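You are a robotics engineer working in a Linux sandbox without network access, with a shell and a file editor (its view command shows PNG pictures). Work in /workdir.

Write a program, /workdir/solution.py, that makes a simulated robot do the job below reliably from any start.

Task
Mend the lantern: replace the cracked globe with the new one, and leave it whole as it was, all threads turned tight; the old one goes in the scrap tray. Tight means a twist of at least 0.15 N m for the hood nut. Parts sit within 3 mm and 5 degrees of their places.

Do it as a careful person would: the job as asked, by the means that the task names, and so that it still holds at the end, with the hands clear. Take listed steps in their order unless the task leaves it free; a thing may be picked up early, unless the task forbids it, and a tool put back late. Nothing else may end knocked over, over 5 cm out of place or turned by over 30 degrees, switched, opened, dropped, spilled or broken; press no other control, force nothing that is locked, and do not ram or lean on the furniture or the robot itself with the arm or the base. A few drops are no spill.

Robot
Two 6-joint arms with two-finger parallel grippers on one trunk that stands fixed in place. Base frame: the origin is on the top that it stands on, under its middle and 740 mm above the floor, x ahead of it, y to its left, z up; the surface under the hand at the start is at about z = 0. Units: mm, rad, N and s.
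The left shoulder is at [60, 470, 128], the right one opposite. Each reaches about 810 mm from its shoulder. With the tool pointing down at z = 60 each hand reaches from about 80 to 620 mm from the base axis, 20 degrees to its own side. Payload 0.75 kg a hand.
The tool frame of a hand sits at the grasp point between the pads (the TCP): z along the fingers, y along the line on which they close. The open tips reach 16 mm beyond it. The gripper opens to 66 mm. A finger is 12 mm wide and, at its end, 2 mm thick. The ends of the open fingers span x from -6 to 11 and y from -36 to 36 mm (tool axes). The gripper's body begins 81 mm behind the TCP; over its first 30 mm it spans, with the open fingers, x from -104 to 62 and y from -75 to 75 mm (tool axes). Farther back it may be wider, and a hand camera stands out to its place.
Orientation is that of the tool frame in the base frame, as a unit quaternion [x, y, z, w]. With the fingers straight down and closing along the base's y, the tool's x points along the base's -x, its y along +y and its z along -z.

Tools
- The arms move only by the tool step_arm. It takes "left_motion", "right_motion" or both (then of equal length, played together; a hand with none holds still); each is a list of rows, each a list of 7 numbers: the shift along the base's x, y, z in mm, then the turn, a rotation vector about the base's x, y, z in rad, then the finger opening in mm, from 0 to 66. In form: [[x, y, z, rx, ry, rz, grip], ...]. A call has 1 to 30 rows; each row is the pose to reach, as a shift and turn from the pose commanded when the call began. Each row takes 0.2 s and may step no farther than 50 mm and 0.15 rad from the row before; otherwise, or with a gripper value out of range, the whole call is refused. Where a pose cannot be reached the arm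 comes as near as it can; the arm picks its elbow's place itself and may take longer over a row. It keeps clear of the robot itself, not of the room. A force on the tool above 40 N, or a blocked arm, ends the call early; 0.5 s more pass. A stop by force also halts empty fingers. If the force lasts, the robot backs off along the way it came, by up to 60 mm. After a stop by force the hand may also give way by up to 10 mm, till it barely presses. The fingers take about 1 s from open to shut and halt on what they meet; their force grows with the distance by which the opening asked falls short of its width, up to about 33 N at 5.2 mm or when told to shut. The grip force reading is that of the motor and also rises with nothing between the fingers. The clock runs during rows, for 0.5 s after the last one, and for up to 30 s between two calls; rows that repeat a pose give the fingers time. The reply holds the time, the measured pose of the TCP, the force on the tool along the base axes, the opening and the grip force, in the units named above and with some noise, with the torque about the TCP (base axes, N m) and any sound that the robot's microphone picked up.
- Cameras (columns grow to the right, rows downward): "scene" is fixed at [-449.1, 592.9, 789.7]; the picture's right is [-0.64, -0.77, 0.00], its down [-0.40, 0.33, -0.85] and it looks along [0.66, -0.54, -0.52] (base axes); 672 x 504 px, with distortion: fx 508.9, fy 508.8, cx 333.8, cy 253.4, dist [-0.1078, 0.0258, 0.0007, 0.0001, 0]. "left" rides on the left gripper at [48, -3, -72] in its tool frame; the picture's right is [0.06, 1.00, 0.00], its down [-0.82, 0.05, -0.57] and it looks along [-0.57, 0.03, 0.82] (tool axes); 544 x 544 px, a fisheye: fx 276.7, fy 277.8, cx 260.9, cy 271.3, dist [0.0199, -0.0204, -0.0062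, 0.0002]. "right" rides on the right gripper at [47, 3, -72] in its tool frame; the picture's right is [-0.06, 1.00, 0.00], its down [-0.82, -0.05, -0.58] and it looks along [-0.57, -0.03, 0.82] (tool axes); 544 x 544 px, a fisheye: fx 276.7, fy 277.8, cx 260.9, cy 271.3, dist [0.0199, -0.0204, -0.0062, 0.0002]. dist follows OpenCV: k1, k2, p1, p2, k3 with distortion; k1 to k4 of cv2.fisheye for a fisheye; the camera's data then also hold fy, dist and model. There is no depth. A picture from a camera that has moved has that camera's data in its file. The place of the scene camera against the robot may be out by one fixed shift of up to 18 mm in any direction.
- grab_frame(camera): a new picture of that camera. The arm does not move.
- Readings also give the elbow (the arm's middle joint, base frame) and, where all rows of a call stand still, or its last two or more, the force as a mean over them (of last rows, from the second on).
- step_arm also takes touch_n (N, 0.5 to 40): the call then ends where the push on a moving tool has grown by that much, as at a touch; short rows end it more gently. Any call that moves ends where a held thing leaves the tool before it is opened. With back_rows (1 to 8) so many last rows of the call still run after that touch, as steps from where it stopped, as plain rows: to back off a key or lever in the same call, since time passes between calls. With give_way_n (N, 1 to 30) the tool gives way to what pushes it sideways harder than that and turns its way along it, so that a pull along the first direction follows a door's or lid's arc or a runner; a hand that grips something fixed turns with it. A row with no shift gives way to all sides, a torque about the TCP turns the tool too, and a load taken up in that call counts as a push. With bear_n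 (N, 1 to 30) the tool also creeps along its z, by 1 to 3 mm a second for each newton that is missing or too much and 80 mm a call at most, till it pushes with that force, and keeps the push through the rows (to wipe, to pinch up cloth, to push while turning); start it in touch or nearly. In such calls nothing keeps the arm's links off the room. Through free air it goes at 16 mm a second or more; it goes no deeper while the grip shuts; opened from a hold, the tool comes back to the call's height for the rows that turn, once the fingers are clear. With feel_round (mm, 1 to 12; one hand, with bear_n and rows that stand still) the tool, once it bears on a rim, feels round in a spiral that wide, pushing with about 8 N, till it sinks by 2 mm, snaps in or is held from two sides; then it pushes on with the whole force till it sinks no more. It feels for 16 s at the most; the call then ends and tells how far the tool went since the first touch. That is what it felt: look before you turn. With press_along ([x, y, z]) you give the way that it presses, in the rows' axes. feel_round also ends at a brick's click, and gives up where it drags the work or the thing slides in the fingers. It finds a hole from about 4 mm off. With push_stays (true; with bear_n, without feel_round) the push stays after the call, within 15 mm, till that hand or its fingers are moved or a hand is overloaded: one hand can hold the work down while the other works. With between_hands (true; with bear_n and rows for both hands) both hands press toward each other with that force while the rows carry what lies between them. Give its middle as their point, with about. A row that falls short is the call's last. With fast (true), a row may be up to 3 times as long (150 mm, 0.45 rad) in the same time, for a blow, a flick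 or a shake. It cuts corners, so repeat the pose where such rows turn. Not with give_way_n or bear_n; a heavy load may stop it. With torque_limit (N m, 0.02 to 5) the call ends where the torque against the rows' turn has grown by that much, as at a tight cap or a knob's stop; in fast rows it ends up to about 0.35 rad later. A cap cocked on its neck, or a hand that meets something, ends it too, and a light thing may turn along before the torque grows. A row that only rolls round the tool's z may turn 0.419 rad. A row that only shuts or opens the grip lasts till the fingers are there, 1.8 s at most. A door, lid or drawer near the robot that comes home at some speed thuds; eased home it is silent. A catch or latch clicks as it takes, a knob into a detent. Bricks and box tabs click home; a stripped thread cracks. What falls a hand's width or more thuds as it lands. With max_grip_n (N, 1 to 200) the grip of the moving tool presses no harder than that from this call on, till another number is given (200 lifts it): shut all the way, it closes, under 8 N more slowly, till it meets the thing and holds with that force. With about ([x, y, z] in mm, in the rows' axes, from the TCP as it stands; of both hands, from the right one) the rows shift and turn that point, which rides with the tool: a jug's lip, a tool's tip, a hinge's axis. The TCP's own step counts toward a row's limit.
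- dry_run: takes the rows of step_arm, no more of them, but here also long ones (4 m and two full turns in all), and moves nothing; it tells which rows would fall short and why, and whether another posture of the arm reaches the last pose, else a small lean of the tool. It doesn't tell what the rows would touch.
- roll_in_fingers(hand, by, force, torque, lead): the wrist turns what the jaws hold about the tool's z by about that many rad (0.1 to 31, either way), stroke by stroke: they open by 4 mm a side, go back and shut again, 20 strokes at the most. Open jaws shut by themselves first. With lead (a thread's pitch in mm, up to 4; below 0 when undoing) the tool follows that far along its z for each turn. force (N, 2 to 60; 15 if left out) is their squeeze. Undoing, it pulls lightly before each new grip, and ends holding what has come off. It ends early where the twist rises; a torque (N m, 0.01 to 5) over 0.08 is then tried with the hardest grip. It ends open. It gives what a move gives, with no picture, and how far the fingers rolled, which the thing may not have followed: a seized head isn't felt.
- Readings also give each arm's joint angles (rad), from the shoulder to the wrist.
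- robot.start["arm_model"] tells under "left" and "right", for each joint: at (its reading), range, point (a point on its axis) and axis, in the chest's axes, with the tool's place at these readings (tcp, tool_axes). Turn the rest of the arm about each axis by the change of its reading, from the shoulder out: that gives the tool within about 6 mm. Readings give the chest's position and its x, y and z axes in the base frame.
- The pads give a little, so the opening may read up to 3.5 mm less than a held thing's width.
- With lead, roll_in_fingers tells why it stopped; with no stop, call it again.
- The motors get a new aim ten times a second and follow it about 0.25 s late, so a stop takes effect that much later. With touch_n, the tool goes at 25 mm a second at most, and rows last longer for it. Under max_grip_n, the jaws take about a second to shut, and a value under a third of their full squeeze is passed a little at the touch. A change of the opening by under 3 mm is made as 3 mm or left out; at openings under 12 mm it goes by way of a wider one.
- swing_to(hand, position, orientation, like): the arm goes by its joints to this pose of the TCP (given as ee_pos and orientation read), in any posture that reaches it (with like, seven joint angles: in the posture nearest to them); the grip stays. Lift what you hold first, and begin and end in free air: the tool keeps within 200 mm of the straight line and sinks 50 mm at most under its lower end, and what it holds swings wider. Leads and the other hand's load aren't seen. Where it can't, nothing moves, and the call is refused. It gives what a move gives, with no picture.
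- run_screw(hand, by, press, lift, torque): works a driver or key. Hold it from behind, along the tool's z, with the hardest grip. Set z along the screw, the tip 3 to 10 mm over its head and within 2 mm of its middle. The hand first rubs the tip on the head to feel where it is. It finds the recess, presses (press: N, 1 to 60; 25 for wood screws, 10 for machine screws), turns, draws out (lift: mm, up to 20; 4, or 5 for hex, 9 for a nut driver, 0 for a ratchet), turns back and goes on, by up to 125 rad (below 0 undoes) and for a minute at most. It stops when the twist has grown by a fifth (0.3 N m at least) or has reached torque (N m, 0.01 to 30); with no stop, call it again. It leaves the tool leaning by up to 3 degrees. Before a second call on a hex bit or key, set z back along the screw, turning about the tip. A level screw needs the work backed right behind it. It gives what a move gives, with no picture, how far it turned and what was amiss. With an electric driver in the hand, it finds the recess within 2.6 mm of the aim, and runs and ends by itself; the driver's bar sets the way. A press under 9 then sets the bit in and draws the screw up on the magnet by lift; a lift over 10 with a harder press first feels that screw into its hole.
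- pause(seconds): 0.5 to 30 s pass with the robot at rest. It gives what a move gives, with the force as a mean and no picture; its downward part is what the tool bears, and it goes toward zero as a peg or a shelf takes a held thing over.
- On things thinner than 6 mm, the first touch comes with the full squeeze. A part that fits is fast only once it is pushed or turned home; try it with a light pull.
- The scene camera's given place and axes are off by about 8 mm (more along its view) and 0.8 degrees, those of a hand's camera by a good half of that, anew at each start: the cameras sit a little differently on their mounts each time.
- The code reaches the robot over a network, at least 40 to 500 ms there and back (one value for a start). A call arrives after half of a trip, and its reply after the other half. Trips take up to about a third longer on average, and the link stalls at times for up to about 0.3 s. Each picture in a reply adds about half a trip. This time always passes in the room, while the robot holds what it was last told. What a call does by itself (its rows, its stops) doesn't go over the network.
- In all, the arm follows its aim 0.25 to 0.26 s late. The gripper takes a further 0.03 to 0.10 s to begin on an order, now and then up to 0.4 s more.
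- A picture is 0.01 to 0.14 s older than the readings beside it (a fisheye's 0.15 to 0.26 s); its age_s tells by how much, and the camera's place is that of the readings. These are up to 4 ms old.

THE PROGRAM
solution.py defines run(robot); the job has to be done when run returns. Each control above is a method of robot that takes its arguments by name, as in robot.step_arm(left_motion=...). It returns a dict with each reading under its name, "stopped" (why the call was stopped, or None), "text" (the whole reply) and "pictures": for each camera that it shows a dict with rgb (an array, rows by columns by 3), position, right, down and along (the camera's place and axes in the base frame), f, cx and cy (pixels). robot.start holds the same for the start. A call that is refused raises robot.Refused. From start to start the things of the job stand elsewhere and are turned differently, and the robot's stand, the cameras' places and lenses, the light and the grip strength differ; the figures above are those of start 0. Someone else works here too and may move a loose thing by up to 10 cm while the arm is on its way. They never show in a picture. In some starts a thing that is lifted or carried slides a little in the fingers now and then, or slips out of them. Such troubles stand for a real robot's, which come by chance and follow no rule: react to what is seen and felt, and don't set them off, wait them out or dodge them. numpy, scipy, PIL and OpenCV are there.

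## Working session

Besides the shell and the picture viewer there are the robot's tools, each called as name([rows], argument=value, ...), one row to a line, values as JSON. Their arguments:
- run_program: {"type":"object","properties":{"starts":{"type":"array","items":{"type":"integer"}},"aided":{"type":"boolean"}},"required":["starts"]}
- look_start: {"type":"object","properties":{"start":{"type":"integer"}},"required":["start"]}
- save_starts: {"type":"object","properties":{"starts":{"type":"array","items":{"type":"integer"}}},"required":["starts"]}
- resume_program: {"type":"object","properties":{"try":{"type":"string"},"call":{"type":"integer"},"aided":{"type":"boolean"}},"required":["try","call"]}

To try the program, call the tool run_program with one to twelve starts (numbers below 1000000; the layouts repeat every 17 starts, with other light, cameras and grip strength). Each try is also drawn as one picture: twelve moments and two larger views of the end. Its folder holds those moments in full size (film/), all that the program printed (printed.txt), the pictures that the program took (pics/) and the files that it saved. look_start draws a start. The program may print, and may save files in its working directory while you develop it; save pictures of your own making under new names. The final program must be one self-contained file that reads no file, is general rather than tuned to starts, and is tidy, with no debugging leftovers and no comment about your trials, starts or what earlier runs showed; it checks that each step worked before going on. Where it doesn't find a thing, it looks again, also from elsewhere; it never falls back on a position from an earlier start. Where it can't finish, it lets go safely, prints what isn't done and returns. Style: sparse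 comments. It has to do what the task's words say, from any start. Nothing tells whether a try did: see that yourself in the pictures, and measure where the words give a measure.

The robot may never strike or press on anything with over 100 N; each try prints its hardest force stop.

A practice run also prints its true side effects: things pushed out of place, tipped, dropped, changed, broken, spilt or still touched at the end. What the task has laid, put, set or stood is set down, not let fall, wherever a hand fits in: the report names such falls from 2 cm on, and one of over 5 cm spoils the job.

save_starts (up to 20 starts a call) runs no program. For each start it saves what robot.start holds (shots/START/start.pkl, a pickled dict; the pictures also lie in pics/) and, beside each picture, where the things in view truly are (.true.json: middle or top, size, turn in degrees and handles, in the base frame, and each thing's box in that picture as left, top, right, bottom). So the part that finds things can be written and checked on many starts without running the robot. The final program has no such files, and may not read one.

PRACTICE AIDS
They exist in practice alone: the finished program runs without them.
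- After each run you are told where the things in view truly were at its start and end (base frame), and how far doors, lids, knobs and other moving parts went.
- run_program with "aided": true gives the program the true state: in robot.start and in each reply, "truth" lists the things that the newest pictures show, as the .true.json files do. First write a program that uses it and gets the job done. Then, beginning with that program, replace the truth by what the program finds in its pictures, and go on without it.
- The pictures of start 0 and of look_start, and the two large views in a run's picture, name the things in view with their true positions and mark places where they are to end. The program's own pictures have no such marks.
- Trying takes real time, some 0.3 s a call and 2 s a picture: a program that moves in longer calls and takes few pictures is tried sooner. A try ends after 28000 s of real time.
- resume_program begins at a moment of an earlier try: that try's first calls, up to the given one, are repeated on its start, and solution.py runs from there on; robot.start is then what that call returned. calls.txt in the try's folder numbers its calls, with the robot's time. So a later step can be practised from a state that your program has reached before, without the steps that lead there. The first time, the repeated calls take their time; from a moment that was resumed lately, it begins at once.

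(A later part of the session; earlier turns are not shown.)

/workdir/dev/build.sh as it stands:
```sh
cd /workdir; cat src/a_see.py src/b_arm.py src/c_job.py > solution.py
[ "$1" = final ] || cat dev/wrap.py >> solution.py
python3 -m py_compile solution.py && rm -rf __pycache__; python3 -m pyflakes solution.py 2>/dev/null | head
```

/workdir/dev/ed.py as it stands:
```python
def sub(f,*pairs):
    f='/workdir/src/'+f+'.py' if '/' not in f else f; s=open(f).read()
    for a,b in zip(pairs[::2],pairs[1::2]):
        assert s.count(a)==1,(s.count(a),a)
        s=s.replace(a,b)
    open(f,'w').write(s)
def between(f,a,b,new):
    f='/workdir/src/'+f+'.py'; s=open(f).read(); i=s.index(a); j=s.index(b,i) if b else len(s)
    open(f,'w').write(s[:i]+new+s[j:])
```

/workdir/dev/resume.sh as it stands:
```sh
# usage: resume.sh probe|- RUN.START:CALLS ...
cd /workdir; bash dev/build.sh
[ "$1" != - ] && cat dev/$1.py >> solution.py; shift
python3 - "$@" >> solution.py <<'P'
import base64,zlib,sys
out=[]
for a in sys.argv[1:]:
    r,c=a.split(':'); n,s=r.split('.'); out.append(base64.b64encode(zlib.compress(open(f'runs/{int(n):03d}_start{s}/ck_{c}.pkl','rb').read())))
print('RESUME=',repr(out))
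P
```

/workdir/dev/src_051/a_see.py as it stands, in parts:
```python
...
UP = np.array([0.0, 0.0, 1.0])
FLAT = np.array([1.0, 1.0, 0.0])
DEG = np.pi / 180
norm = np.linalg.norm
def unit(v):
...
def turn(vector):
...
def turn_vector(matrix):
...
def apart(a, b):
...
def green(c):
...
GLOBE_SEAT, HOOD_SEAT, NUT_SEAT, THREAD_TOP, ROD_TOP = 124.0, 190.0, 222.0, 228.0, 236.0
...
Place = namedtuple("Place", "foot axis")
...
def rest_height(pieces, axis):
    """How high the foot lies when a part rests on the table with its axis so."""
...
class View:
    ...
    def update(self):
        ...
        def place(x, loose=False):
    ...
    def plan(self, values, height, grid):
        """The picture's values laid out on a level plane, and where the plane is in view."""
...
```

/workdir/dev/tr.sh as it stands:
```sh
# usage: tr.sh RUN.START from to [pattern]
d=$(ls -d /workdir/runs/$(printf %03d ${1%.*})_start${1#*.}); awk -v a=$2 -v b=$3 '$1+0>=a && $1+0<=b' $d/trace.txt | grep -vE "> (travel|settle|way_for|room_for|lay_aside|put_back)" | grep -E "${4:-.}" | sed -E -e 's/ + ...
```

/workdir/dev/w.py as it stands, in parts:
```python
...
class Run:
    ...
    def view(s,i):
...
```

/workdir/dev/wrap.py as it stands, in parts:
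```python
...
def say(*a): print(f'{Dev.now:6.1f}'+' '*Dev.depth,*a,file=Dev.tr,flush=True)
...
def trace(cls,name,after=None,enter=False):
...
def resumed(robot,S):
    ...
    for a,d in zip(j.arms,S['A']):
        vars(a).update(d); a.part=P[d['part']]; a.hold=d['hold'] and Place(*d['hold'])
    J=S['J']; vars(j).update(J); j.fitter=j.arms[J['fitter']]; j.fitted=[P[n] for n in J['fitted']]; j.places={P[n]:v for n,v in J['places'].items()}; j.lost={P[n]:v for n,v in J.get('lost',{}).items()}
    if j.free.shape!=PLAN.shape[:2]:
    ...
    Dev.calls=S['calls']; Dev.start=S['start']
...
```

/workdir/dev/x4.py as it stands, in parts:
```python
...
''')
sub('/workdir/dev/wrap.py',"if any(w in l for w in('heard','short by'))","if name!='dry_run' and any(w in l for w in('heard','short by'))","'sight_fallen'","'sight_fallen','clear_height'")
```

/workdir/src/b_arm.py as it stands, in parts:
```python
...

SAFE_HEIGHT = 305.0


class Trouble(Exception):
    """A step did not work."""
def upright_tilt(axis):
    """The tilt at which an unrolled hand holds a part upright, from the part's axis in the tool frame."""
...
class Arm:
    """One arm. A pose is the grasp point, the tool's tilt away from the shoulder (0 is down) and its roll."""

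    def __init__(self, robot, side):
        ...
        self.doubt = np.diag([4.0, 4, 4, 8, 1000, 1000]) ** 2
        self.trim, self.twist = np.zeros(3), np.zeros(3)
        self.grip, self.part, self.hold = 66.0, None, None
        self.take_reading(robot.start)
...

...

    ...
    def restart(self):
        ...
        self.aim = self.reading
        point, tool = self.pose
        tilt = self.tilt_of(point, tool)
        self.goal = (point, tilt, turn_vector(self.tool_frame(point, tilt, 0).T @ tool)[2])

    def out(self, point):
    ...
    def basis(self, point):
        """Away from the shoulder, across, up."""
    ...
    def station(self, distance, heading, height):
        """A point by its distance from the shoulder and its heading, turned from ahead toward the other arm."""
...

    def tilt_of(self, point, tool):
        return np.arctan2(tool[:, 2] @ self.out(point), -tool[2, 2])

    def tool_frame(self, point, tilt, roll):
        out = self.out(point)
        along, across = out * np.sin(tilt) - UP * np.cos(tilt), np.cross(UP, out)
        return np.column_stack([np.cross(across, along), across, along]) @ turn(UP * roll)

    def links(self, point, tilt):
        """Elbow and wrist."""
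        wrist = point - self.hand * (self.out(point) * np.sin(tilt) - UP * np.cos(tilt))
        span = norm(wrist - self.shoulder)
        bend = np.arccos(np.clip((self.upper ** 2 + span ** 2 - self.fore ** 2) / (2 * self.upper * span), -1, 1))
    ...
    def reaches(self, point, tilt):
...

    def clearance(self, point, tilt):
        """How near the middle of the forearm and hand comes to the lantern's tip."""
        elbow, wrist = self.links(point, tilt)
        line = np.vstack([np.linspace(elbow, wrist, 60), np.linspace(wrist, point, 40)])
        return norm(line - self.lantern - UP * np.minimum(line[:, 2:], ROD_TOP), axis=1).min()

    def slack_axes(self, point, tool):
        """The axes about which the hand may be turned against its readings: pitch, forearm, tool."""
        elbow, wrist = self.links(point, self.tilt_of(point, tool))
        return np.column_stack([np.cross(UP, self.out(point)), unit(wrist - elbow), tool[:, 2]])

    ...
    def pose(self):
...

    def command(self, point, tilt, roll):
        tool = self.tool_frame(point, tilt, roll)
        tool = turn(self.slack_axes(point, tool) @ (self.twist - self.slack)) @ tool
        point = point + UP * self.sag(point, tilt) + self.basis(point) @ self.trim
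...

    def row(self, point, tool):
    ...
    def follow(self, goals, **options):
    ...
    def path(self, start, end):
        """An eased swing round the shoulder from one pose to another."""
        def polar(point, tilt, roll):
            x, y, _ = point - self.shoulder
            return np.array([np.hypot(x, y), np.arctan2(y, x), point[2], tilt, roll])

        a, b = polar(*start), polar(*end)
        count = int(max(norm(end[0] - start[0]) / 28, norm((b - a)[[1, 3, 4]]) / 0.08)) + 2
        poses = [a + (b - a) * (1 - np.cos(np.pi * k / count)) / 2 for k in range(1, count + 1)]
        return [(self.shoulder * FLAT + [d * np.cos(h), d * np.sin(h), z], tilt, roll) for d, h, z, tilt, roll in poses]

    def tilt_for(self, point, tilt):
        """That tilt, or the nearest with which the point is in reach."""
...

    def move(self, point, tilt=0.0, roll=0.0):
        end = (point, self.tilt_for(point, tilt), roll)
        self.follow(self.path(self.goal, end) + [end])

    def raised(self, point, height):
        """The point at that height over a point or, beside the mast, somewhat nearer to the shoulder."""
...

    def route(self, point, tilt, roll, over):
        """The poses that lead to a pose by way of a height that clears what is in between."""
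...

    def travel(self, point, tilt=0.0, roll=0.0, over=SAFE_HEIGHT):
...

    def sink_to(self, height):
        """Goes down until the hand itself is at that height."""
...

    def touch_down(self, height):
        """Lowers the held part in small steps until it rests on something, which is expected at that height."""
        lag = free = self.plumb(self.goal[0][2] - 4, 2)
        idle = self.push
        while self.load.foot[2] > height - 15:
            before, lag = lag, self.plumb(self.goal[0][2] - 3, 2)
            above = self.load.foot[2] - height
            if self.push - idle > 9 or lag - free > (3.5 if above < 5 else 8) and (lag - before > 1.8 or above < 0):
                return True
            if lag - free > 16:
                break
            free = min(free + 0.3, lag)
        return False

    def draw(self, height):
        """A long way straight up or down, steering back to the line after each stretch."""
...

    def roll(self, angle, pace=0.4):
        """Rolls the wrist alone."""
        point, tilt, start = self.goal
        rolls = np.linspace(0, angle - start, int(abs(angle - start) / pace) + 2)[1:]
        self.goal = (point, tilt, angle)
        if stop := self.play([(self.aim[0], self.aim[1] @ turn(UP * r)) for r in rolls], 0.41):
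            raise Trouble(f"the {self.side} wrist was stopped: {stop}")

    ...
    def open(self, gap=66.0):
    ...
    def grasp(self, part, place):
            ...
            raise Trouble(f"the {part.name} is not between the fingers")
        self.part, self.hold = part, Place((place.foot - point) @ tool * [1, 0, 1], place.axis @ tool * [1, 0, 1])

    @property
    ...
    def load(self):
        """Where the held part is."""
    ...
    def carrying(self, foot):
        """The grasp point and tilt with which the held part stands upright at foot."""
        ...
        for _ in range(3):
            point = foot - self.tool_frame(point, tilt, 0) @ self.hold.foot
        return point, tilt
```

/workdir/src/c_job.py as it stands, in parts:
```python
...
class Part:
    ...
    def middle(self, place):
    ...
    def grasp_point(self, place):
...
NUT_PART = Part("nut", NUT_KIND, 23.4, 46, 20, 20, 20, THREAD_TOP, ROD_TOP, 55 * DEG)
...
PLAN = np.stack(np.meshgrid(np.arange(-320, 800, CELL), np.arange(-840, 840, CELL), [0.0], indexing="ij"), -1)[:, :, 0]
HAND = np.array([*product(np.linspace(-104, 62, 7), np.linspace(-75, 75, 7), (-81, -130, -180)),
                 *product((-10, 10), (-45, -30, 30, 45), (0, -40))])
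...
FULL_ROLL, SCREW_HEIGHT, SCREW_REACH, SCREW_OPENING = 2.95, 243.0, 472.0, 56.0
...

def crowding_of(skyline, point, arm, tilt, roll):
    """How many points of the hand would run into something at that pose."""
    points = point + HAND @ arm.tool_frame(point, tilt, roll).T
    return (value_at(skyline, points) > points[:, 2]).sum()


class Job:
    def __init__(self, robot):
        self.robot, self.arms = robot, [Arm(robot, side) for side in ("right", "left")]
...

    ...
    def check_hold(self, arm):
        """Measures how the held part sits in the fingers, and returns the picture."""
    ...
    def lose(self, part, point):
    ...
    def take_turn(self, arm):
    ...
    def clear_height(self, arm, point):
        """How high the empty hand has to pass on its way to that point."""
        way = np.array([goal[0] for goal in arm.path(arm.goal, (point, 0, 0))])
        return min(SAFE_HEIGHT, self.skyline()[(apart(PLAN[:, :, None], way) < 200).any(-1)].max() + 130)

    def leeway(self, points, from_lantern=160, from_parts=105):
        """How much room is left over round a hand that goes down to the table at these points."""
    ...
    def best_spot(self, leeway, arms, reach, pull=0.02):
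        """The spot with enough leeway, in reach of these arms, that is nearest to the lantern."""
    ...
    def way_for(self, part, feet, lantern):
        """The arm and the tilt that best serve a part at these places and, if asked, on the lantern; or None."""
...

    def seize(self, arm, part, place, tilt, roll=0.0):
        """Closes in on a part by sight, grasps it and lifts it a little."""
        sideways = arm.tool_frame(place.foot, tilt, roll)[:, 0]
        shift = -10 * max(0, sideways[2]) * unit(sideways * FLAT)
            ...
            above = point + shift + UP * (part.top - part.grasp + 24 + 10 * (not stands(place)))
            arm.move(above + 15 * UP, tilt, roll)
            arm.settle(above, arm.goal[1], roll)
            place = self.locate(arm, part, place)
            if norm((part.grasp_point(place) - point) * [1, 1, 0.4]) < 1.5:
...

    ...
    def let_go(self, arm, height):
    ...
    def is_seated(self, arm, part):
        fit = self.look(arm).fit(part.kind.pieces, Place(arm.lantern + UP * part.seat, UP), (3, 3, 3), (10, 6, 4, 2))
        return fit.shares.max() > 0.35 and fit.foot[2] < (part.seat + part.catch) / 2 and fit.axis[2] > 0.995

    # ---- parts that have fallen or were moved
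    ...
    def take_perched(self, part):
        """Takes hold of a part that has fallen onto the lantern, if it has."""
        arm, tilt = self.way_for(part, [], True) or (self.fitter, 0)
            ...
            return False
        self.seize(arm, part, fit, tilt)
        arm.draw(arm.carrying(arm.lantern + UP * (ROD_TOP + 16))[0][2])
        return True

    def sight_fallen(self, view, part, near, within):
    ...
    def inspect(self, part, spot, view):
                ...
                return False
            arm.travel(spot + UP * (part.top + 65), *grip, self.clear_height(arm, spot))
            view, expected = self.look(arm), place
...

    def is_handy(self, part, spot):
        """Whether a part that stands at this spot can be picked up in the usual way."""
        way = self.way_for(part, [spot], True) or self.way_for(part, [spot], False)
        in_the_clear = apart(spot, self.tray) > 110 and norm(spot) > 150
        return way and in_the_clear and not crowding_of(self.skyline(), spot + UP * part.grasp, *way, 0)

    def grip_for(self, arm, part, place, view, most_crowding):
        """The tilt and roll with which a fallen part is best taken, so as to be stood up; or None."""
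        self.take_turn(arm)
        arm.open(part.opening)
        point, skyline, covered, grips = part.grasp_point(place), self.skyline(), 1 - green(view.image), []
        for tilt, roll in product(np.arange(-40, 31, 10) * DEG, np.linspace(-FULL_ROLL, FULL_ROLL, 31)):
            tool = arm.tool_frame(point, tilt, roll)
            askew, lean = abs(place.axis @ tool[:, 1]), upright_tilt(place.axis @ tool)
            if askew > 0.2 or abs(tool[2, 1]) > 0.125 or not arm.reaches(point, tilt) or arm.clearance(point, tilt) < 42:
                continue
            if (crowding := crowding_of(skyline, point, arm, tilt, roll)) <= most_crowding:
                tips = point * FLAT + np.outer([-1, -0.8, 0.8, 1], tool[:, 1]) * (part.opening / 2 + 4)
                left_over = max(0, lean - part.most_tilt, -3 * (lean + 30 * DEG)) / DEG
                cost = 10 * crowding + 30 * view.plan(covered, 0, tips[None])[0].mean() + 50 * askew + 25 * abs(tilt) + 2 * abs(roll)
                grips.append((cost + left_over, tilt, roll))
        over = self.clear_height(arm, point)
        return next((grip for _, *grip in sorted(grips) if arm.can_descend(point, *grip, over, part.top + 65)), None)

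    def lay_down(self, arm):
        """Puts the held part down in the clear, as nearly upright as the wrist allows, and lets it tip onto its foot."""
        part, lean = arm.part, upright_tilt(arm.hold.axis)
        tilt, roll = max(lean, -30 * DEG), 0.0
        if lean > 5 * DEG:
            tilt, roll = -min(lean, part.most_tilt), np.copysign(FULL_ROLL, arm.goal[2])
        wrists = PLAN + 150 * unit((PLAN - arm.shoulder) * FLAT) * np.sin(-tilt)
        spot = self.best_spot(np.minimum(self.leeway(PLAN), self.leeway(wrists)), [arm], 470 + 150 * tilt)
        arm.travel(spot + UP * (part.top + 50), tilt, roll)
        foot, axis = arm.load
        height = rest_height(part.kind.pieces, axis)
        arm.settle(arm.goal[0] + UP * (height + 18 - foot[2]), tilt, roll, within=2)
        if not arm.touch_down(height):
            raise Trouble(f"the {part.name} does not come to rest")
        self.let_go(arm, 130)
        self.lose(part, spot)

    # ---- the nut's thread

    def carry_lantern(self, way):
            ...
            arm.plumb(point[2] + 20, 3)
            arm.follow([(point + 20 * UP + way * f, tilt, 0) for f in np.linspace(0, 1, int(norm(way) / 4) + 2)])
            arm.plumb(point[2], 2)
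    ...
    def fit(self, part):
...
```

```bash
cd /workdir && F=1 W=200 bash dev/tr.sh 56.106 555 586 | cut -c1-170 | sed -E 's/rot \[[^]]*\] trim \[[^]]*\]//' ; cat > dev/p43.py <<'E'
import re
def probe(s):
    arm=s.arms[0]; arm.travel(arm.station(280,90*DEG,330))
    def low(d,h,tilt,roll=0):
        a=[(arm.station(280,x,330),0,0) for x in np.linspace(90*DEG,h,6)[1:]]
        zs=np.arange(260,0,-20)
        g=a+[(arm.station(max(d,230),h,300),tilt,roll)]+[(arm.station(d,h,z),tilt,roll) for z in zs]
        rows=np.array([arm.row(*arm.command(*x)) for x in g])
        for last, swing in zip(rows[:, 3:6], rows[1:, 3:6]):
            swing -= 2 * np.pi * unit(swing) * (norm(swing - last) > np.pi)
        t=s.robot.dry_run(right_motion=rows.tolist())['text']
        if 'fall short' not in t: return '   .'
        m=re.search(r'row ([\d, ]+) \(row \d+: ([^;]*)',t); ks=[int(x) for x in m.group(1).split(',')]
        k=ks[0]-7
        return f"{zs[k] if k>=0 else 999:3d}"+('b' if 'body' in m.group(2) else 'j')
    for tilt in (0,-30):
        say('tilt',tilt)
        for h in range(-90,181,15):
            say(f'{h:4d}',*[low(d,h*DEG,tilt*DEG) for d in (130,160,190,220,260,300,360)])
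    raise SystemError
Job.next_step=lambda s:probe(s)
E
bash dev/resume.sh p43 52.103:379
```

```text
 564.8 l [280. 336. 120.] t-15 r2.95 off [-1.7 -4.3 4.8]  gap 57.7 F [0.7, -1.5, 1.8] Tz 0.08
 567.0 l [280. 336. 66.3] t-15 r2.95 off [-1.7 -2.1 4.1]  gap 57.7 F [0.3, 0.2, 1.9] Tz -0.07
 569.3 l [280. 336. 66.3] t-15 r2.95 off [-0. -0.9 0.2]  gap 57.7 F [1.8, 0.1, 2.8] Tz 0.07
 571.0 l [280. 336. 62.3] t-15 r2.95 off [-0.1 -0.9 0.6]  gap 57.7 F [1.6, 0.3, 3.3] Tz 0.09
 572.5 l [280. 336. 59.3] t-15 r2.95 off [0.3 -1. 0.2]  gap 57.7 F [0.4, -0.3, 2.0] Tz 0.09
 573.9 l [280. 336. 56.3] t-15 r2.95 off [-0.3 -1. -0.2]  gap 57.7 F [0.8, -0.4, 1.4] Tz 0.07
 575.4 l [280. 336. 53.3] t-15 r2.95 off [0.1 -0.9 0.4]  gap 57.7 F [1.1, 0.0, 5.7] Tz 0.11
 576.9 l [280. 336. 50.3] t-15 r2.95 off [1.7 -0.7 2.]  gap 57.7 F [1.7, -0.9, 6.8] Tz 0.08
 578.4 l [280. 336. 47.3] t-15 r2.95 off [2. -0.5 3.3]  gap 57.7 F [2.0, -0.6, 8.7] Tz 0.11
 579.9 l [280. 336. 44.3] t-15 r2.95 off [1.5 -0.4 2.7]  gap 58.0 F [1.7, 1.9, 10.8] Tz 0.06
 581.4 l [280. 336. 41.3] t-15 r2.95 off [1.7 0. 2.2]  gap 58.0 F [-0.2, 1.6, 11.4] Tz 0.11
 582.9 l [280. 336. 38.3] t-15 r2.95 off [1.7 -0. 3.1]  gap 58.0 F [1.1, -0.1, 11.0] Tz 0.07
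 584.3 l [280. 336. 35.3] t-15 r2.95 off [1.7 0. 3.]  gap 58.0 F [2.0, 0.5, 11.2] Tz 0.05
 585.8 l [280. 336. 32.3] t-15 r2.95 off [1.7 0. 2.8]  gap 58.0 F [1.5, 1.7, 12.2] Tz 0.05
 585.8 touch_down False foot [285.3 336.3 -16.8] lantern [285.8 80.7]
 585.8 !! TROUBLE the cracked globe does not come to rest
 585.8 > back_off R 
 585.8 open r [307.6 -435.2 360.] t0 off [-0. -0.6 7.4]  gap 66.1 F [0.6, 0.1, -0.1] Tz 0.0
 585.8 > park R 
```

resume_program(try="052_start103", call=379)

```text
start 103: the program ran to its end; ended at 778 s after 267 calls; force stops 0; side effects: none; picture: runs/057_start103/film.png
truly, at the start (base frame, mm): canister lantern middle [266.0, -38.0, 118.0], turned -66.0 degrees; new globe middle [60.0, -262.0, 35.0], turned -72.0 degrees; lantern hood middle [253.0, -44.0, 206.0], turned -66.0 degrees; hood nut middle [253.0, -44.0, 232.0], turned -66.0 degrees; cracked globe middle [253.0, -44.0, 159.0], turned -66.0 degrees; scrap tray top [205.0, 161.0, 4.0], turned -93.0 degrees; leaflet middle [420.0, -385.0, 133.0], turned -82.0 degrees
truly, at the end (base frame, mm): canister lantern middle [260.0, -45.0, 118.0], turned -60.0 degrees; new globe middle [248.0, -51.0, 159.0], turned -95.0 degrees; lantern hood middle [247.0, -53.0, 206.0], turned -61.0 degrees; hood nut middle [-118.0, -402.0, 12.0], turned -53.0 degrees; cracked globe middle [203.0, 150.0, 39.0], turned -48.0 degrees; scrap tray top [205.0, 161.0, 4.0], turned -93.0 degrees
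FAILED SystemError()
sim 703 real 80 calls 646 views 0
```

```bash
cd /workdir && grep -E "^ *[0-9.]+ +(tilt|-?[0-9]+ )" runs/057_start103/trace.txt | cut -c8-
```

```text
tilt 0
 -90  60b    .    .    .    .    .    .
 -75  40b    .    .    .    .    .    .
 -60  60b    .    .    .    .    .    .
 -45  60b    .    .    .    .    .    .
 -30  60b    .    .    .    .    .    .
 -15  60b    .    .    .    .    .    .
   0  40b    .    .    .    .    .    .
  15  60b    .    .    .    .    .    .
  30  40b    .    .    .    .    .    .
  45  60b    .    .    .    .    .    .
  60  40b    .    .    .    .    .    .
  75  40b    .    .    .    .    .    .
  90  40b    .    .    .    .    .    .
 105  40b    .    .    .    .    . 220b
 120  40b    .    .    .    .    .    .
 135  80b  40b    .    .    .    .    .
 150 100b 100b  80b  40b    .    .    .
 165 100b 100b 100b 100b    .    .    .
 180 999j 999j 999j 999j 999j 999j 999j
tilt -30
 -90 999j 999j 999j 999j 999j 999j 999j
 -75 999j 999j 999j 999j 999j 999j 999j
 -60 999j 999j 999j 999j 999j 999j 999j
 -45 999j 999j 999j 999j 999j 999j 999j
 -30 999j 999j 999j 999j 999j 999j 999j
 -15 999j 999j 999j 999j 999j 999j 999j
   0 999j 999j 999j 999j 999j 999j 999j
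  15 999j 999j 999j 999j 999j 999j 999j
  30 999j 999j 999j 999j 999j 999j 999j
  45 999j 999j 999j 999j 999j 999j 999j
  60 999j 999j 999j 999j 999j 999j 999j
  75 999j 999j 999j 999j 999j 999j 999j
  90 999j 999j 999j 999j 999j 999j 999j
 105 999j 999j 999j 999j 999j 999j 999j
 120 999j 999j 999j 999j 999j 999j 999j
 135 999j 999j 999j 999j 999j 999j 999j
 150 999j 999j 999j 999j 999j 999j 999j
 165 999j 999j 999j 999j 999j 999j 999j
 180 999j 999j 999j 999j 999j 999j 999j
```

```bash
cd /workdir && python3 - <<'E'
import re,glob,numpy as np,collections
R=collections.defaultdict(list)
for f in sorted(glob.glob('runs/0[2345]*_start*/trace.txt')):
    L=open(f).read().split('\n'); step=None; seq=[]
    for l in L:
        m=re.search(r'CK \d+ (\w+) ?(\(.*\))?',l)
        if m: step=m.group(1)+(m.group(2) or '')
        m=re.search(r'follow \w goal .* off \[([^]]*)\].* F \[([^]]*)\]',l)
        if m: seq.append((float(m.group(1).split()[2]),float(m.group(2).split(',')[2])))
        if '> settle' in l: seq=[]
        m=re.search(r'touch_down (\w+) foot \[([^]]*)\]',l)
        if m and int(f[5:8])>=26 and len(seq)>2:
            z=float(m.group(2).split()[2]); R[step,z>60].append((z,m.group(1)=='True',seq[-1][1]-np.median([s[1] for s in seq[:-2]]),seq[-1][0]-np.median([s[0] for s in seq[:-2]])))
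for k,v in R.items():
    v=np.array(v); print(k,len(v),'false',int((v[:,1]==0).sum()),'z',np.percentile(v[:,0],[0,10,50,90,100]).round(1),'dF',np.percentile(v[:,2],[0,10,50,90]).round(1),'dlag',np.percentile(v[:,3],[0,10,50,90]).round(1))
E
```

```text
('lay_aside(nut)', False) 32 false 0 z [-7.5 -5.1 -1.6 -0.4  1.1] dF [ 6.5  8.6 11.1 15.1] dlag [1.4 2.5 4.  5.7]
('lay_aside(hood)', False) 26 false 0 z [-5.9 -3.6 -1.8  0.4  1.4] dF [ 6.2  7.8 10.6 17.7] dlag [1.8 2.2 4.4 5.6]
('scrap_old_globe', False) 25 false 0 z [-1.9  1.8  5.2 10.2 13.4] dF [0.5 0.9 3.  6.8] dlag [1.8 3.2 5.  8.6]
('fit(new globe)', True) 20 false 0 z [121.1 121.4 122.  122.4 123.4] dF [ 2.2  3.2  6.5 10. ] dlag [3.  3.7 4.6 6.9]
('fit(hood)', True) 22 false 0 z [191.2 191.5 192.6 194.  209.5] dF [-0.7  2.5  4.3  7. ] dlag [2.8 4.  5.1 7.3]
('fit(nut)', True) 26 false 0 z [226.5 226.8 227.7 235.2 239.9] dF [0.2 2.5 4.6 7. ] dlag [3.5 3.9 5.7 8.8]
(None, False) 2 false 0 z [-1.5 -1.5 -1.4 -1.3 -1.3] dF [ 9.1  9.4 10.8 12.2] dlag [3.2 3.4 4.3 5.2]
('retrieve(nut)', False) 12 false 0 z [-2.  -1.2  7.7 12.8 13.4] dF [ 9.5  9.6 11.6 13.6] dlag [3.2 3.7 4.6 5.4]
('retrieve(cracked globe)', False) 1 false 0 z [24.9 24.9 24.9 24.9 24.9] dF [11.6 11.6 11.6 11.6] dlag [6.2 6.2 6.2 6.2]
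('retrieve(new globe)', False) 1 false 0 z [7.8 7.8 7.8 7.8 7.8] dF [9.2 9.2 9.2 9.2] dlag [2.8 2.8 2.8 2.8]
('retrieve(hood)', False) 1 false 0 z [-1.2 -1.2 -1.2 -1.2 -1.2] dF [15.8 15.8 15.8 15.8] dlag [3.3 3.3 3.3 3.3]
('None', False) 2 false 2 z [-16.8 -16.6 -15.8 -14.9 -14.7] dF [-0.6  0.1  2.9  5.8] dlag [-1.3 -1.1 -0.2  0.6]
```

View /workdir/view/a.png

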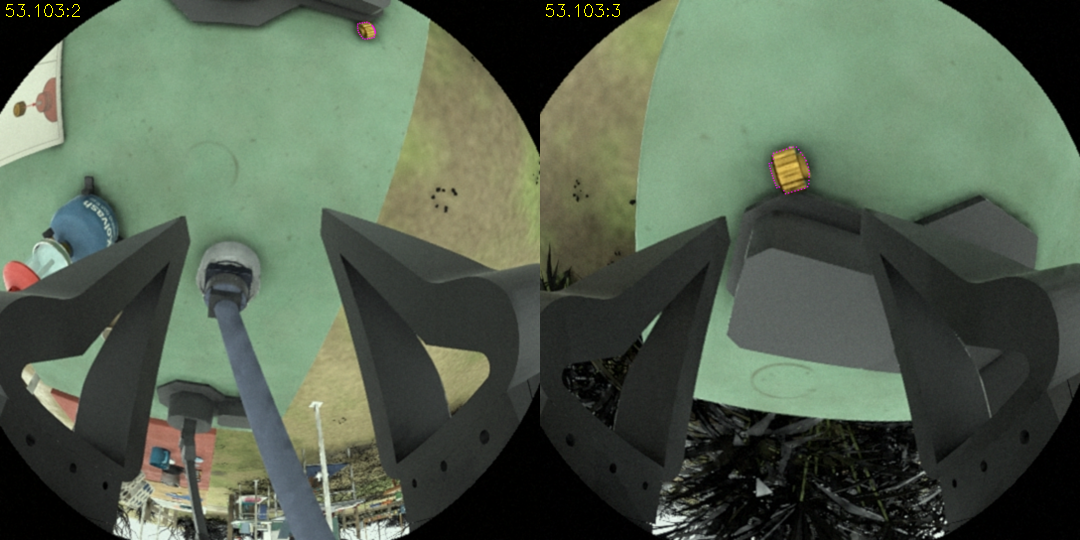

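```bash
cd /workdir && python3 - <<'E'
import sys; sys.path.insert(0,'dev')
from ed import *
sub('b_arm',
'''A pose is the grasp point, the tool's tilt away from the shoulder (0 is down) and its roll."""''',
'''A pose is the grasp point, the tool's tilt away from the shoulder (0 is down), its roll and its sideways lean."""''',
'''        point, tool = self.pose
        tilt = self.tilt_of(point, tool)
        self.goal = (point, tilt, turn_vector(self.tool_frame(point, tilt, 0).T @ tool)[2])
''','''        point, tool = self.pose
        self.goal = (point, *self.angles_of(point, tool))
''',
'''    def tilt_of(self, point, tool):
        return np.arctan2(tool[:, 2] @ self.out(point), -tool[2, 2])

    def tool_frame(self, point, tilt, roll):
        out = self.out(point)
        along, across = out * np.sin(tilt) - UP * np.cos(tilt), np.cross(UP, out)
        return np.column_stack([np.cross(across, along), across, along]) @ turn(UP * roll)

    def links(self, point, tilt):
        """Elbow and wrist."""
        wrist = point - self.hand * (self.out(point) * np.sin(tilt) - UP * np.cos(tilt))
''','''    def along(self, point, tilt, lean):
        return self.basis(point) @ [np.sin(tilt) * np.cos(lean), np.sin(lean), -np.cos(tilt) * np.cos(lean)]

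    def tool_frame(self, point, tilt, roll=0.0, lean=0.0):
        along, across = self.along(point, tilt, lean), self.along(point, tilt, lean + np.pi / 2)
        return np.column_stack([np.cross(across, along), across, along]) @ turn(UP * roll)

    def angles_of(self, point, tool):
        out, across, up = tool[:, 2] @ self.basis(point)
        tilt, lean = np.arctan2(out, -up), np.arcsin(across)
        return tilt, turn_vector(self.tool_frame(point, tilt, 0, lean).T @ tool)[2], lean

    def links(self, point, tilt, lean=0.0):
        """Elbow and wrist."""
        wrist = point - self.hand * self.along(point, tilt, lean)
''',
'''    def clearance(self, point, tilt):
        """How near the middle of the forearm and hand comes to the lantern's tip."""
        elbow, wrist = self.links(point, tilt)
''','''    def clearance(self, point, tilt, lean=0.0):
        """How near the middle of the forearm and hand comes to the lantern's tip."""
        elbow, wrist = self.links(point, tilt, lean)
''',
'''        elbow, wrist = self.links(point, self.tilt_of(point, tool))
''','''        elbow, wrist = self.links(point, *self.angles_of(point, tool)[::2])
''',
'''    def command(self, point, tilt, roll):
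        tool = self.tool_frame(point, tilt, roll)
''','''    def command(self, point, tilt, roll, lean):
        tool = self.tool_frame(point, tilt, roll, lean)
''',
'''        def polar(point, tilt, roll):
            x, y, _ = point - self.shoulder
            return np.array([np.hypot(x, y), np.arctan2(y, x), point[2], tilt, roll])
''','''        def polar(point, *angles):
            x, y, _ = point - self.shoulder
            return np.array([np.hypot(x, y), np.arctan2(y, x), point[2], *angles])
''','''[[1, 3, 4]]''','''[[1, 3, 4, 5]]''',
'''z], tilt, roll) for d, h, z, tilt, roll in poses]''','''z], *angles) for d, h, z, *angles in poses]''',
'''    def move(self, point, tilt=0.0, roll=0.0):
        end = (point, self.tilt_for(point, tilt), roll)
''','''    def within_reach(self, point, tilt=0.0, roll=0.0, lean=0.0):
        return point, self.tilt_for(point, tilt), roll, lean

    def move(self, *pose):
        end = self.within_reach(*pose)
''')
between('b_arm','    def route(','    def sink_to(','''    def route(self, pose, over):
        """The poses that lead to a pose by way of a height that clears what is in between."""
        end = self.within_reach(*pose)
        if apart(end[0], self.goal[0]) <= 25 and abs(end[2] - self.goal[2]) < 0.5:
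            return self.path(self.goal, end) + [end]
        first, second = (self.within_reach(self.raised(point, over), *angles) for point, *angles in (self.goal, end))
        up = self.path(self.goal, first) if norm(first[0] - self.goal[0]) > 0.1 else []
        across, down = self.path(first, second), self.path(second, end)
        shared = min(4, len(across) // 2, len(down) // 2)
        corner = [(a[0] + d[0] - second[0], a[1] + d[1] - second[1], *a[2:]) for a, d in zip(across[-shared:], down)]
        return up + across[:-shared] + corner + down[shared:] + [end]

    def travel(self, *pose, over=SAFE_HEIGHT):
        self.follow(self.route(pose, over))

    def can_descend(self, point, angles, over, stop):
        """Whether the hand can travel to the height stop over a point and go down to it, clear of the robot itself."""
        goals = self.route((point * FLAT + UP * stop, *angles), over)
        goals = goals[::len(goals) // 24 + 1] + [(point * FLAT + UP * z, *angles) for z in np.linspace(stop, point[2] - 4, 5)]
        rows = np.array([self.row(*self.command(*goal)) for goal in goals])
        for last, swing in zip(rows[:, 3:6], rows[1:, 3:6]):
            swing -= 2 * np.pi * unit(swing) * (norm(swing - last) > np.pi)
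        return "fall short" not in self.robot.dry_run(**{self.side + "_motion": rows.tolist()})["text"]

    def settle(self, point, tilt=0.0, roll=0.0, lean=0.0, within=0.6, lead=6.0):
        """Comes to a pose exactly. It always comes in the same way, so that the joints' friction stays the same."""
        above, frame = point + self.basis(point) @ [lead, lead, 15], self.tool_frame(point, tilt, roll, lean)
        for _ in range(4):
            self.follow([(p, tilt, roll, lean) for p in (above, above, above, point + 10 * UP, point + 5 * UP, point, point)])
            at, tool = self.pose
            off, askew = (point - at) @ self.basis(point), turn_vector(frame @ tool.T)
            if norm(off[:2]) < within and abs(off[2]) < 2.5 + within and norm(askew[:2]) < 0.8 * DEG:
                return
            axes = self.slack_axes(at, tool)
            self.trim = (self.trim + off * [0.9, 0.8, 0.7]).clip(-15, 15)
            self.twist = (self.twist + np.linalg.solve(axes.T @ axes + 0.1 * np.eye(3), axes.T @ askew)).clip(-0.08, 0.08)

    def nudge(self, point):
        """A small correction toward a point, without leaving it."""
        aimed, *angles = self.goal
        self.trim = (self.trim + 0.7 * (aimed - self.pose[0]) @ self.basis(point)).clip(-15, 15)
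        self.follow([(point, *angles)] * 2)

    def plumb(self, height, pace=5.0):
        """Goes straight up or down. Returns how far above that height the hand ends."""
        point, *angles = self.goal
        heights = np.linspace(point[2], height, int(abs(height - point[2]) / pace) + 2)
        self.follow([(point * FLAT + z * UP, *angles) for z in [*heights[1:], height]])
        return self.pose[0][2] - height

''')
between('b_arm','    def touch_down(','    def draw(','''    def touch_down(self, height):
        """Lowers the held part in small steps until it rests on something, which is expected at that height.
        A part that seems to sink well below it is being pushed up between the fingers."""
        lag = free = self.plumb(self.goal[0][2] - 4, 2)
        idle = self.push
        while lag - free < 16:
            before, lag = lag, self.plumb(self.goal[0][2] - 3, 2)
            above = self.load.foot[2] - height
            held_up = lag - free > (3.5 if above < 5 else 8) and (lag - before > 1.8 or above < 0)
            if held_up or self.push - idle > (9 if above > -3 else 5) or above < -12:
                return True
            free = min(free + 0.3, lag)
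        return False

''')
sub('b_arm','''        point, tilt, start = self.goal
''','''        point, tilt, start, lean = self.goal
''','''        self.goal = (point, tilt, angle)
''','''        self.goal = (point, tilt, angle, lean)
''',
'''        self.part, self.hold = part, Place((place.foot - point) @ tool * [1, 0, 1], place.axis @ tool * [1, 0, 1])
''','''        centring = [1, abs(place.axis @ tool[:, 1]) > 0.7, 1]
        self.part, self.hold = part, Place((place.foot - point) @ tool * centring, place.axis @ tool * centring)
''','''self.tool_frame(point, tilt, 0) @ self.hold.foot''','''self.tool_frame(point, tilt) @ self.hold.foot''')

sub('c_job',
'''def crowding_of(skyline, point, arm, tilt, roll):
    """How many points of the hand would run into something at that pose."""
    points = point + HAND @ arm.tool_frame(point, tilt, roll).T
''','''def crowding_of(skyline, point, tool):
    """How many points of the hand would run into something at that pose."""
    points = point + HAND @ tool.T
''','''(point, 0, 0))])''','''(point, 0, 0, 0))])''',
'''    def seize(self, arm, part, place, tilt, roll=0.0):''','''    def seize(self, arm, part, place, *angles):''',
'''arm.tool_frame(place.foot, tilt, roll)[:, 0]''','''arm.tool_frame(place.foot, *angles)[:, 0]''',
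'''            arm.move(above + 15 * UP, tilt, roll)
            arm.settle(above, arm.goal[1], roll)
''','''            arm.move(above + 15 * UP, *angles)
            arm.settle(above, *arm.goal[1:])
''',
'''        self.seize(arm, part, fit, tilt)
        arm.draw(arm.carrying(arm.lantern + UP * (ROD_TOP + 16))[0][2])
        return True
''','''        if sits_home(part, fit):
            self.fitted.append(part)
        else:
            self.seize(arm, part, fit, tilt)
            arm.draw(arm.carrying(arm.lantern + UP * (ROD_TOP + 16))[0][2])
        return True
''',
'''        """Takes hold of a part that has fallen onto the lantern, if it has."""''','''        """Whether a part has fallen onto the lantern. It is taken off unless it sits in its place."""''',
'''        return fit.shares.max() > 0.35 and fit.foot[2] < (part.seat + part.catch) / 2 and fit.axis[2] > 0.995
''','''        return fit.shares.max() > 0.35 and sits_home(part, fit)
''',
'''class Job:
''','''def sits_home(part, place):
    return place.foot[2] < (part.seat + part.catch) / 2 and place.axis[2] > 0.995


class Job:
''',
'''*grip, self.clear_height(arm, spot))''','''*grip, over=self.clear_height(arm, spot))''',
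'''way * f, tilt, 0) for f''','''way * f, tilt, 0, 0) for f''')
between('c_job','    def is_handy(','    # ---- the nut','''    def is_handy(self, part, spot):
        """Whether a part that stands at this spot can be picked up in the usual way."""
        way = self.way_for(part, [spot], True) or self.way_for(part, [spot], False)
        if not way or apart(spot, self.tray) < 110 or norm(spot) < 150 or spot[0] < -20:
            return False
        return not crowding_of(self.skyline(), spot + UP * part.grasp, way[0].tool_frame(spot, way[1]))

    def grip_for(self, arm, part, place, view, most_crowding):
        """The tilt, roll and lean with which a fallen part is best taken, so as to be stood up; or None.
        A nut that lies against something may be taken by its ends."""
        self.take_turn(arm)
        arm.open(part.opening)
        point, skyline, covered, grips = part.grasp_point(place), self.skyline(), 1 - green(view.image), []
        for pitch, yaw in product(np.arange(-40, 31, 10) * DEG, np.linspace(-FULL_ROLL, FULL_ROLL, 31)):
            tool = turn(UP * yaw) @ arm.tool_frame(point, pitch)
            tilt, roll, lean = arm.angles_of(point, tool)
            axis = place.axis @ tool
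            by_ends = part is NUT_PART and abs(axis[1]) > 0.98
            if abs(axis[1]) > 0.2 and not by_ends or not arm.reaches(point, tilt) or arm.clearance(point, tilt, lean) < 42:
                continue
            if (crowding := crowding_of(skyline, point, tool)) <= most_crowding:
                tips = point * FLAT + np.outer([-1, -0.8, 0.8, 1], tool[:, 1]) * (part.opening / 2 + 4)
                left_over = max(0, upright_tilt(axis) - part.most_tilt, -3 * (upright_tilt(axis) + 30 * DEG)) / DEG
                cost = 10 * crowding + 60 * view.plan(covered, 0, tips[None])[0].mean() + 25 * abs(pitch) + 2 * abs(roll)
                grips.append((cost + (45 + 50 * norm(axis[::2]) if by_ends else left_over + 50 * abs(axis[1])), tilt, roll, lean))
        over = self.clear_height(arm, point)
        return next((grip for _, *grip in sorted(grips) if arm.can_descend(point, grip, over, part.top + 65)), None)

    def lay_down(self, arm):
        """Puts the held part down in the clear, as nearly upright as the wrist allows, and lets it tip onto its foot."""
        part, needed = arm.part, upright_tilt(arm.hold.axis) * (abs(arm.hold.axis[1]) < 0.7)
        tilt, roll = max(needed, -30 * DEG), 0.0
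        if needed > 5 * DEG:
            tilt, roll = -min(needed, part.most_tilt), np.copysign(FULL_ROLL, arm.goal[2])
        wrists = PLAN + 150 * unit((PLAN - arm.shoulder) * FLAT) * np.sin(-tilt)
        spot = self.best_spot(np.minimum(self.leeway(PLAN), self.leeway(wrists)), [arm], 470 + 150 * tilt)
        arm.travel(spot + UP * (part.top + 50), tilt, roll)
        self.check_hold(arm)
        foot, axis = arm.load
        height = rest_height(part.kind.pieces, axis)
        arm.settle(arm.goal[0] + UP * (height + 18 - foot[2]), tilt, roll, within=2)
        if not arm.touch_down(height):
            raise Trouble(f"the {part.name} does not come to rest")
        self.let_go(arm, 130)
        self.lose(part, spot)

''')
sub('dev/wrap.py',"vars(a).update(d); a.part","vars(a).update(d); a.goal=(*a.goal,0.0)[:4]; a.part")
E
grep -n "tilt_of\|goal\b" src/*.py | grep -v "goal\[" | head -30; bash dev/resume.sh p42 52.103:379 52.106:231 29.58:141 31.76:164
```

```text
src/b_arm.py:53:        self.goal = (point, *self.angles_of(point, tool))
src/b_arm.py:173:                self.aim = self.command(*self.goal)
src/b_arm.py:178:        self.goal = goals[-1]
src/b_arm.py:179:        stop = self.play([self.command(*goal) for goal in goals], **options)
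src/b_arm.py:208:        self.follow(self.path(self.goal, end) + [end])
src/b_arm.py:219:            return self.path(self.goal, end) + [end]
src/b_arm.py:220:        first, second = (self.within_reach(self.raised(point, over), *angles) for point, *angles in (self.goal, end))
src/b_arm.py:234:        rows = np.array([self.row(*self.command(*goal)) for goal in goals])
src/b_arm.py:254:        aimed, *angles = self.goal
src/b_arm.py:260:        point, *angles = self.goal
src/b_arm.py:299:        point, tilt, start, lean = self.goal
src/b_arm.py:301:        self.goal = (point, tilt, angle, lean)
```

resume_program(try="052_start103", call=379)

```text
start 103: the program ran to its end; ended at 1648 s after 1935 calls; force stops 0; side effects: none; picture: runs/058_start103/film.png
truly, at the start (base frame, mm): canister lantern middle [266.0, -38.0, 118.0], turned -66.0 degrees; new globe middle [60.0, -262.0, 35.0], turned -72.0 degrees; lantern hood middle [253.0, -44.0, 206.0], turned -66.0 degrees; hood nut middle [253.0, -44.0, 232.0], turned -66.0 degrees; cracked globe middle [253.0, -44.0, 159.0], turned -66.0 degrees; scrap tray top [205.0, 161.0, 4.0], turned -93.0 degrees; leaflet middle [420.0, -385.0, 133.0], turned -82.0 degrees
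truly, at the end (base frame, mm): canister lantern middle [260.0, -45.0, 118.0], turned -60.0 degrees; new globe middle [248.0, -51.0, 159.0], turned -95.0 degrees; lantern hood middle [247.0, -53.0, 206.0], turned -61.0 degrees; cracked globe middle [203.0, 150.0, 39.0], turned -48.0 degrees; scrap tray top [205.0, 161.0, 4.0], turned -93.0 degrees; leaflet middle [420.0, -385.0, 133.0], turned -82.0 degrees
Setback: the nut is not in sight.
Setback: the nut is not in sight.
Not done: the nut is not on the lantern; the nut is not tightened.
sim 1648 real 1099 calls 2314 views 48
```

resume_program(try="029_start58", call=141)

```text
start 58: the program ran to its end; ended at 370 s after 70 calls; force stops 0; side effects: none; picture: runs/059_start58/film.png
truly, at the start (base frame, mm): canister lantern middle [163.0, -158.0, 118.0], turned -119.0 degrees; new globe middle [203.0, -362.0, 35.0], turned 167.0 degrees; lantern hood middle [151.0, -151.0, 206.0], turned -119.0 degrees; hood nut middle [151.0, -151.0, 232.0], turned -119.0 degrees; cracked globe middle [151.0, -151.0, 159.0], turned -119.0 degrees; scrap tray top [167.0, 92.0, 4.0], turned -56.0 degrees; leaflet middle [419.0, -326.0, 133.0], turned -81.0 degrees
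truly, at the end (base frame, mm): canister lantern middle [165.0, -156.0, 118.0], turned -118.0 degrees; new globe middle [203.0, -362.0, 35.0], turned 167.0 degrees; lantern hood middle [152.0, -150.0, 206.0], turned -118.0 degrees; hood nut middle [15.0, -267.0, 10.0], turned 57.0 degrees; cracked globe middle [152.0, -151.0, 159.0], turned -118.0 degrees; scrap tray top [167.0, 92.0, 4.0], turned -56.0 degrees; leaflet middle [419.0, -326.0, 133.0], turned -81.0 degrees
Not done: the cracked globe is not in the scrap tray; the new globe is not on the lantern; the nut is not on the lantern; the nut is not tightened.
sim 370 real 126 calls 211 views 11
```

```bash
cd /workdir; ls runs | tail -3; grep -E "!!|grip_for|find_fallen" runs/058_start103/trace.txt | cut -c1-200 | head -12; grep DRY runs/058_start103/trace.txt | head -260 | sed -E 's/.*short: row ([0-9]+).* ([0-9]+) \(row [0-9]+: ([^;]*);.*/\1 \2 \3/' | awk '{d=$2-$1; $1="";$2=""; print d,$0}' | sort | uniq -c | sort -k2n | head -30
```

```text
057_start103
058_start103
059_start58
 703.0  find_fallen v0 NUT_KIND None None
 706.1  find_fallen v1 NUT_KIND None None
 710.3  find_fallen v2 NUT_KIND [-113.1 -400.     0. ] [0.0, 0.0, 1.0]
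 710.3   > grip_for R nut ([-113.1 -400.     0. ],[0. 0. 1.]) v2 10 
 710.3   grip_for None
 782.4  find_fallen v3 NUT_KIND None None
 786.8  find_fallen v4 NUT_KIND None None
 790.2  find_fallen v5 NUT_KIND None None
 793.4  find_fallen v6 NUT_KIND None None
 796.4  find_fallen v7 NUT_KIND None None
 799.6  find_fallen v8 NUT_KIND None None
 803.0  find_fallen v9 NUT_KIND None None
      1 3   the arm would meet the robot's body
     76 5   the arm would meet the robot's body
      1 6   joint 1 at its end (1 is at the shoulder)
     60 6   the arm would meet the robot's body
     14 7   joint 1 at its end (1 is at the shoulder)
     86 7   the arm would meet the robot's body
     11 8   joint 1 at its end (1 is at the shoulder)
      5 9   joint 1 at its end (1 is at the shoulder)
      5 10   joint 1 at its end (1 is at the shoulder)
      1 11   joint 1 at its end (1 is at the shoulder)
```

```bash
cd /workdir && cat > dev/p43.py <<'E'
import re
def probe(s):
    arm=s.arms[0]; P=np.array([-117.,-401,18]); arm.travel(arm.station(280,135*DEG,200),over=305)
    def test(pitch,yaw,gap,dirn):
        tool=turn(UP*yaw)@arm.tool_frame(P,pitch); ang=arm.angles_of(P,tool)
        d=UP if dirn==0 else tool[:,2]/tool[2,2] if dirn==1 else tool[:,2]/tool[2,2]*[1.6,1.6,1]
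        hs=np.array([130,100,80,60,50,40,30,20,10,5,0,-4])
        g=arm.path(arm.goal,(P+d*150,*ang)); g=g[::len(g)//14+1]; n=len(g); g+=[(P+d*h,*ang) for h in hs]
        arm.grip=gap
        rows=np.array([arm.row(*arm.command(*x)) for x in g])
        for last, swing in zip(rows[:, 3:6], rows[1:, 3:6]):
            swing -= 2 * np.pi * unit(swing) * (norm(swing - last) > np.pi)
        t=s.robot.dry_run(right_motion=rows.tolist())['text']
        if 'fall short' not in t: return '    .'
        m=re.search(r'row ([\d, ]+) \(row \d+: ([^;]*)',t); k=int(m.group(1).split(',')[0])-1-n
        return f"{hs[k] if k>=0 else 999:3d}"+('b' if 'body' in m.group(2) else 'j')+('-' if 'no clear' in t else '+')
    for gap in (46,34):
      for pitch in (-40,-30,-20,30):
        for yaw in ((-1.6,-1.2,-0.8,-0.4) if pitch<0 else (1.6,2.0,2.4)):
            say('Q',gap,pitch,yaw,*[test(pitch*DEG,yaw,gap,k) for k in range(3)])
    raise SystemError
Job.next_step=lambda s:probe(s)
E
bash dev/resume.sh p43 52.103:379
```

```text
(no output)
```

resume_program(try="052_start103", call=379)

```text
start 103: the program ran to its end; ended at 733 s after 92 calls; force stops 0; side effects: none; picture: runs/060_start103/film.png
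truly, at the start (base frame, mm): canister lantern middle [266.0, -38.0, 118.0], turned -66.0 degrees; new globe middle [60.0, -262.0, 35.0], turned -72.0 degrees; lantern hood middle [253.0, -44.0, 206.0], turned -66.0 degrees; hood nut middle [253.0, -44.0, 232.0], turned -66.0 degrees; cracked globe middle [253.0, -44.0, 159.0], turned -66.0 degrees; scrap tray top [205.0, 161.0, 4.0], turned -93.0 degrees; leaflet middle [420.0, -385.0, 133.0], turned -82.0 degrees
truly, at the end (base frame, mm): canister lantern middle [260.0, -45.0, 118.0], turned -60.0 degrees; new globe middle [248.0, -51.0, 159.0], turned -95.0 degrees; lantern hood middle [247.0, -53.0, 206.0], turned -61.0 degrees; hood nut middle [-118.0, -402.0, 12.0], turned -53.0 degrees; cracked globe middle [203.0, 150.0, 39.0], turned -48.0 degrees; scrap tray top [205.0, 161.0, 4.0], turned -93.0 degrees
FAILED SystemError()
sim 706 real 33 calls 471 views 0
```

```bash
cd /workdir && grep -E " Q " runs/060_start103/trace.txt | cut -c10-
```

```text
46 -40 -1.6  80b-  30b-  10b-
46 -40 -1.2  80b-  10b-   5b-
46 -40 -0.8  80b+     .     .
46 -40 -0.4  80b-  10b-   5b-
46 -30 -1.6  80b-  40b-  20b-
46 -30 -1.2  80b-  20b-  10b-
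46 -30 -0.8  80b+     .     .
46 -30 -0.4  80b-  20b-  10b-
46 -20 -1.6  80b-  60b-  40b-
46 -20 -1.2  80b-  30b-  10b-
46 -20 -0.8  80b+  -4b-  -4b-
46 -20 -0.4  80b-  30b-  20b-
46 30 1.6  80b-  30b-  10b-
46 30 2.0  80b+   0b-  -4b-
46 30 2.4  80b+     .     .
34 -40 -1.6  80b-  30b-  10b-
34 -40 -1.2  80b-  10b-   5b-
34 -40 -0.8  80b+     .     .
34 -40 -0.4  80b-  10b-   5b-
34 -30 -1.6  80b-  40b-  20b-
34 -30 -1.2  80b-  20b-  10b-
34 -30 -0.8  80b+     .     .
34 -30 -0.4  80b-  20b-  10b-
34 -20 -1.6  80b-  60b-  40b-
34 -20 -1.2  80b-  30b-  10b-
34 -20 -0.8  80b+  -4b-  -4b-
34 -20 -0.4  80b-  30b-  20b-
34 30 1.6  80b-  30b-  10b-
34 30 2.0  80b+   0b-  -4b-
34 30 2.4  80b+     .     .
```

```bash
cd /workdir && python3 - <<'E'
import sys; sys.path.insert(0,'dev')
from ed import *
sub('b_arm',
'''        self.trim, self.twist = np.zeros(3), np.zeros(3)
''','''        self.trim, self.twist, self.up = np.zeros(3), np.zeros(3), UP
''',
'''        above, frame = point + self.basis(point) @ [lead, lead, 15], self.tool_frame(point, tilt, roll, lean)
        for _ in range(4):
            self.follow([(p, tilt, roll, lean) for p in (above, above, above, point + 10 * UP, point + 5 * UP, point, point)])
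''','''        aside, frame = point + self.basis(point) @ [lead, lead, 0], self.tool_frame(point, tilt, roll, lean)
        way_in = [aside + 15 * self.up] * 3 + [point + height * self.up for height in (10, 5, 0, 0)]
        for _ in range(4):
            self.follow([(p, tilt, roll, lean) for p in way_in])
''',
'''        """Goes straight up or down. Returns how far above that height the hand ends."""''',
'''        """Goes up or down, along the slant after slant_in. Returns how far above that height the hand ends."""''',
'''[(point * FLAT + z * UP, *angles) for z in [*heights[1:], height]]''','''[(point + (z - point[2]) * self.up, *angles) for z in [*heights[1:], height]]''',
'''SAFE_HEIGHT = 305.0
''','''SAFE_HEIGHT, SLANT_HEIGHT = 305.0, 135.0
''',
'''        centring = [1, abs(place.axis @ tool[:, 1]) > 0.7, 1]
        self.part, self.hold = part, Place((place.foot - point) @ tool * centring, place.axis @ tool * centring)
''','''        axis = place.axis @ tool
        axis = unit(axis * ([0, 1, 0] if abs(axis[1]) > 0.7 else [1, 0, 1]))
        self.part, self.hold = part, Place((part.middle(place) - point) @ tool * [1, 0, 1] - axis * part.top / 2, axis)
''')
between('b_arm','    def can_descend(','    def settle(','''    def slant(self, point, angles, heights):
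        """The poses at these heights from which the fingers point at a point."""
        along = self.along(point, *angles[::2])
        return [(point + along * (z - point[2]) / along[2], *self.angles_at(point + along * (z - point[2]) / along[2], point, angles))
                for z in heights]

    def settle(''')
E
sed -n '/def slant/,/def nudge/p' src/b_arm.py
```

```text
    def slant(self, point, angles, heights):
        """The poses at these heights from which the fingers point at a point."""
        along = self.along(point, *angles[::2])
        return [(point + along * (z - point[2]) / along[2], *self.angles_at(point + along * (z - point[2]) / along[2], point, angles))
                for z in heights]

    def settle(    def settle(self, point, tilt=0.0, roll=0.0, lean=0.0, within=0.6, lead=6.0):
        """Comes to a pose exactly. It always comes in the same way, so that the joints' friction stays the same."""
        aside, frame = point + self.basis(point) @ [lead, lead, 0], self.tool_frame(point, tilt, roll, lean)
        way_in = [aside + 15 * self.up] * 3 + [point + height * self.up for height in (10, 5, 0, 0)]
        for _ in range(4):
            self.follow([(p, tilt, roll, lean) for p in way_in])
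            at, tool = self.pose
            off, askew = (point - at) @ self.basis(point), turn_vector(frame @ tool.T)
            if norm(off[:2]) < within and abs(off[2]) < 2.5 + within and norm(askew[:2]) < 0.8 * DEG:
                return
            axes = self.slack_axes(at, tool)
            self.trim = (self.trim + off * [0.9, 0.8, 0.7]).clip(-15, 15)
            self.twist = (self.twist + np.linalg.solve(axes.T @ axes + 0.1 * np.eye(3), axes.T @ askew)).clip(-0.08, 0.08)

    def nudge(self, point):
```

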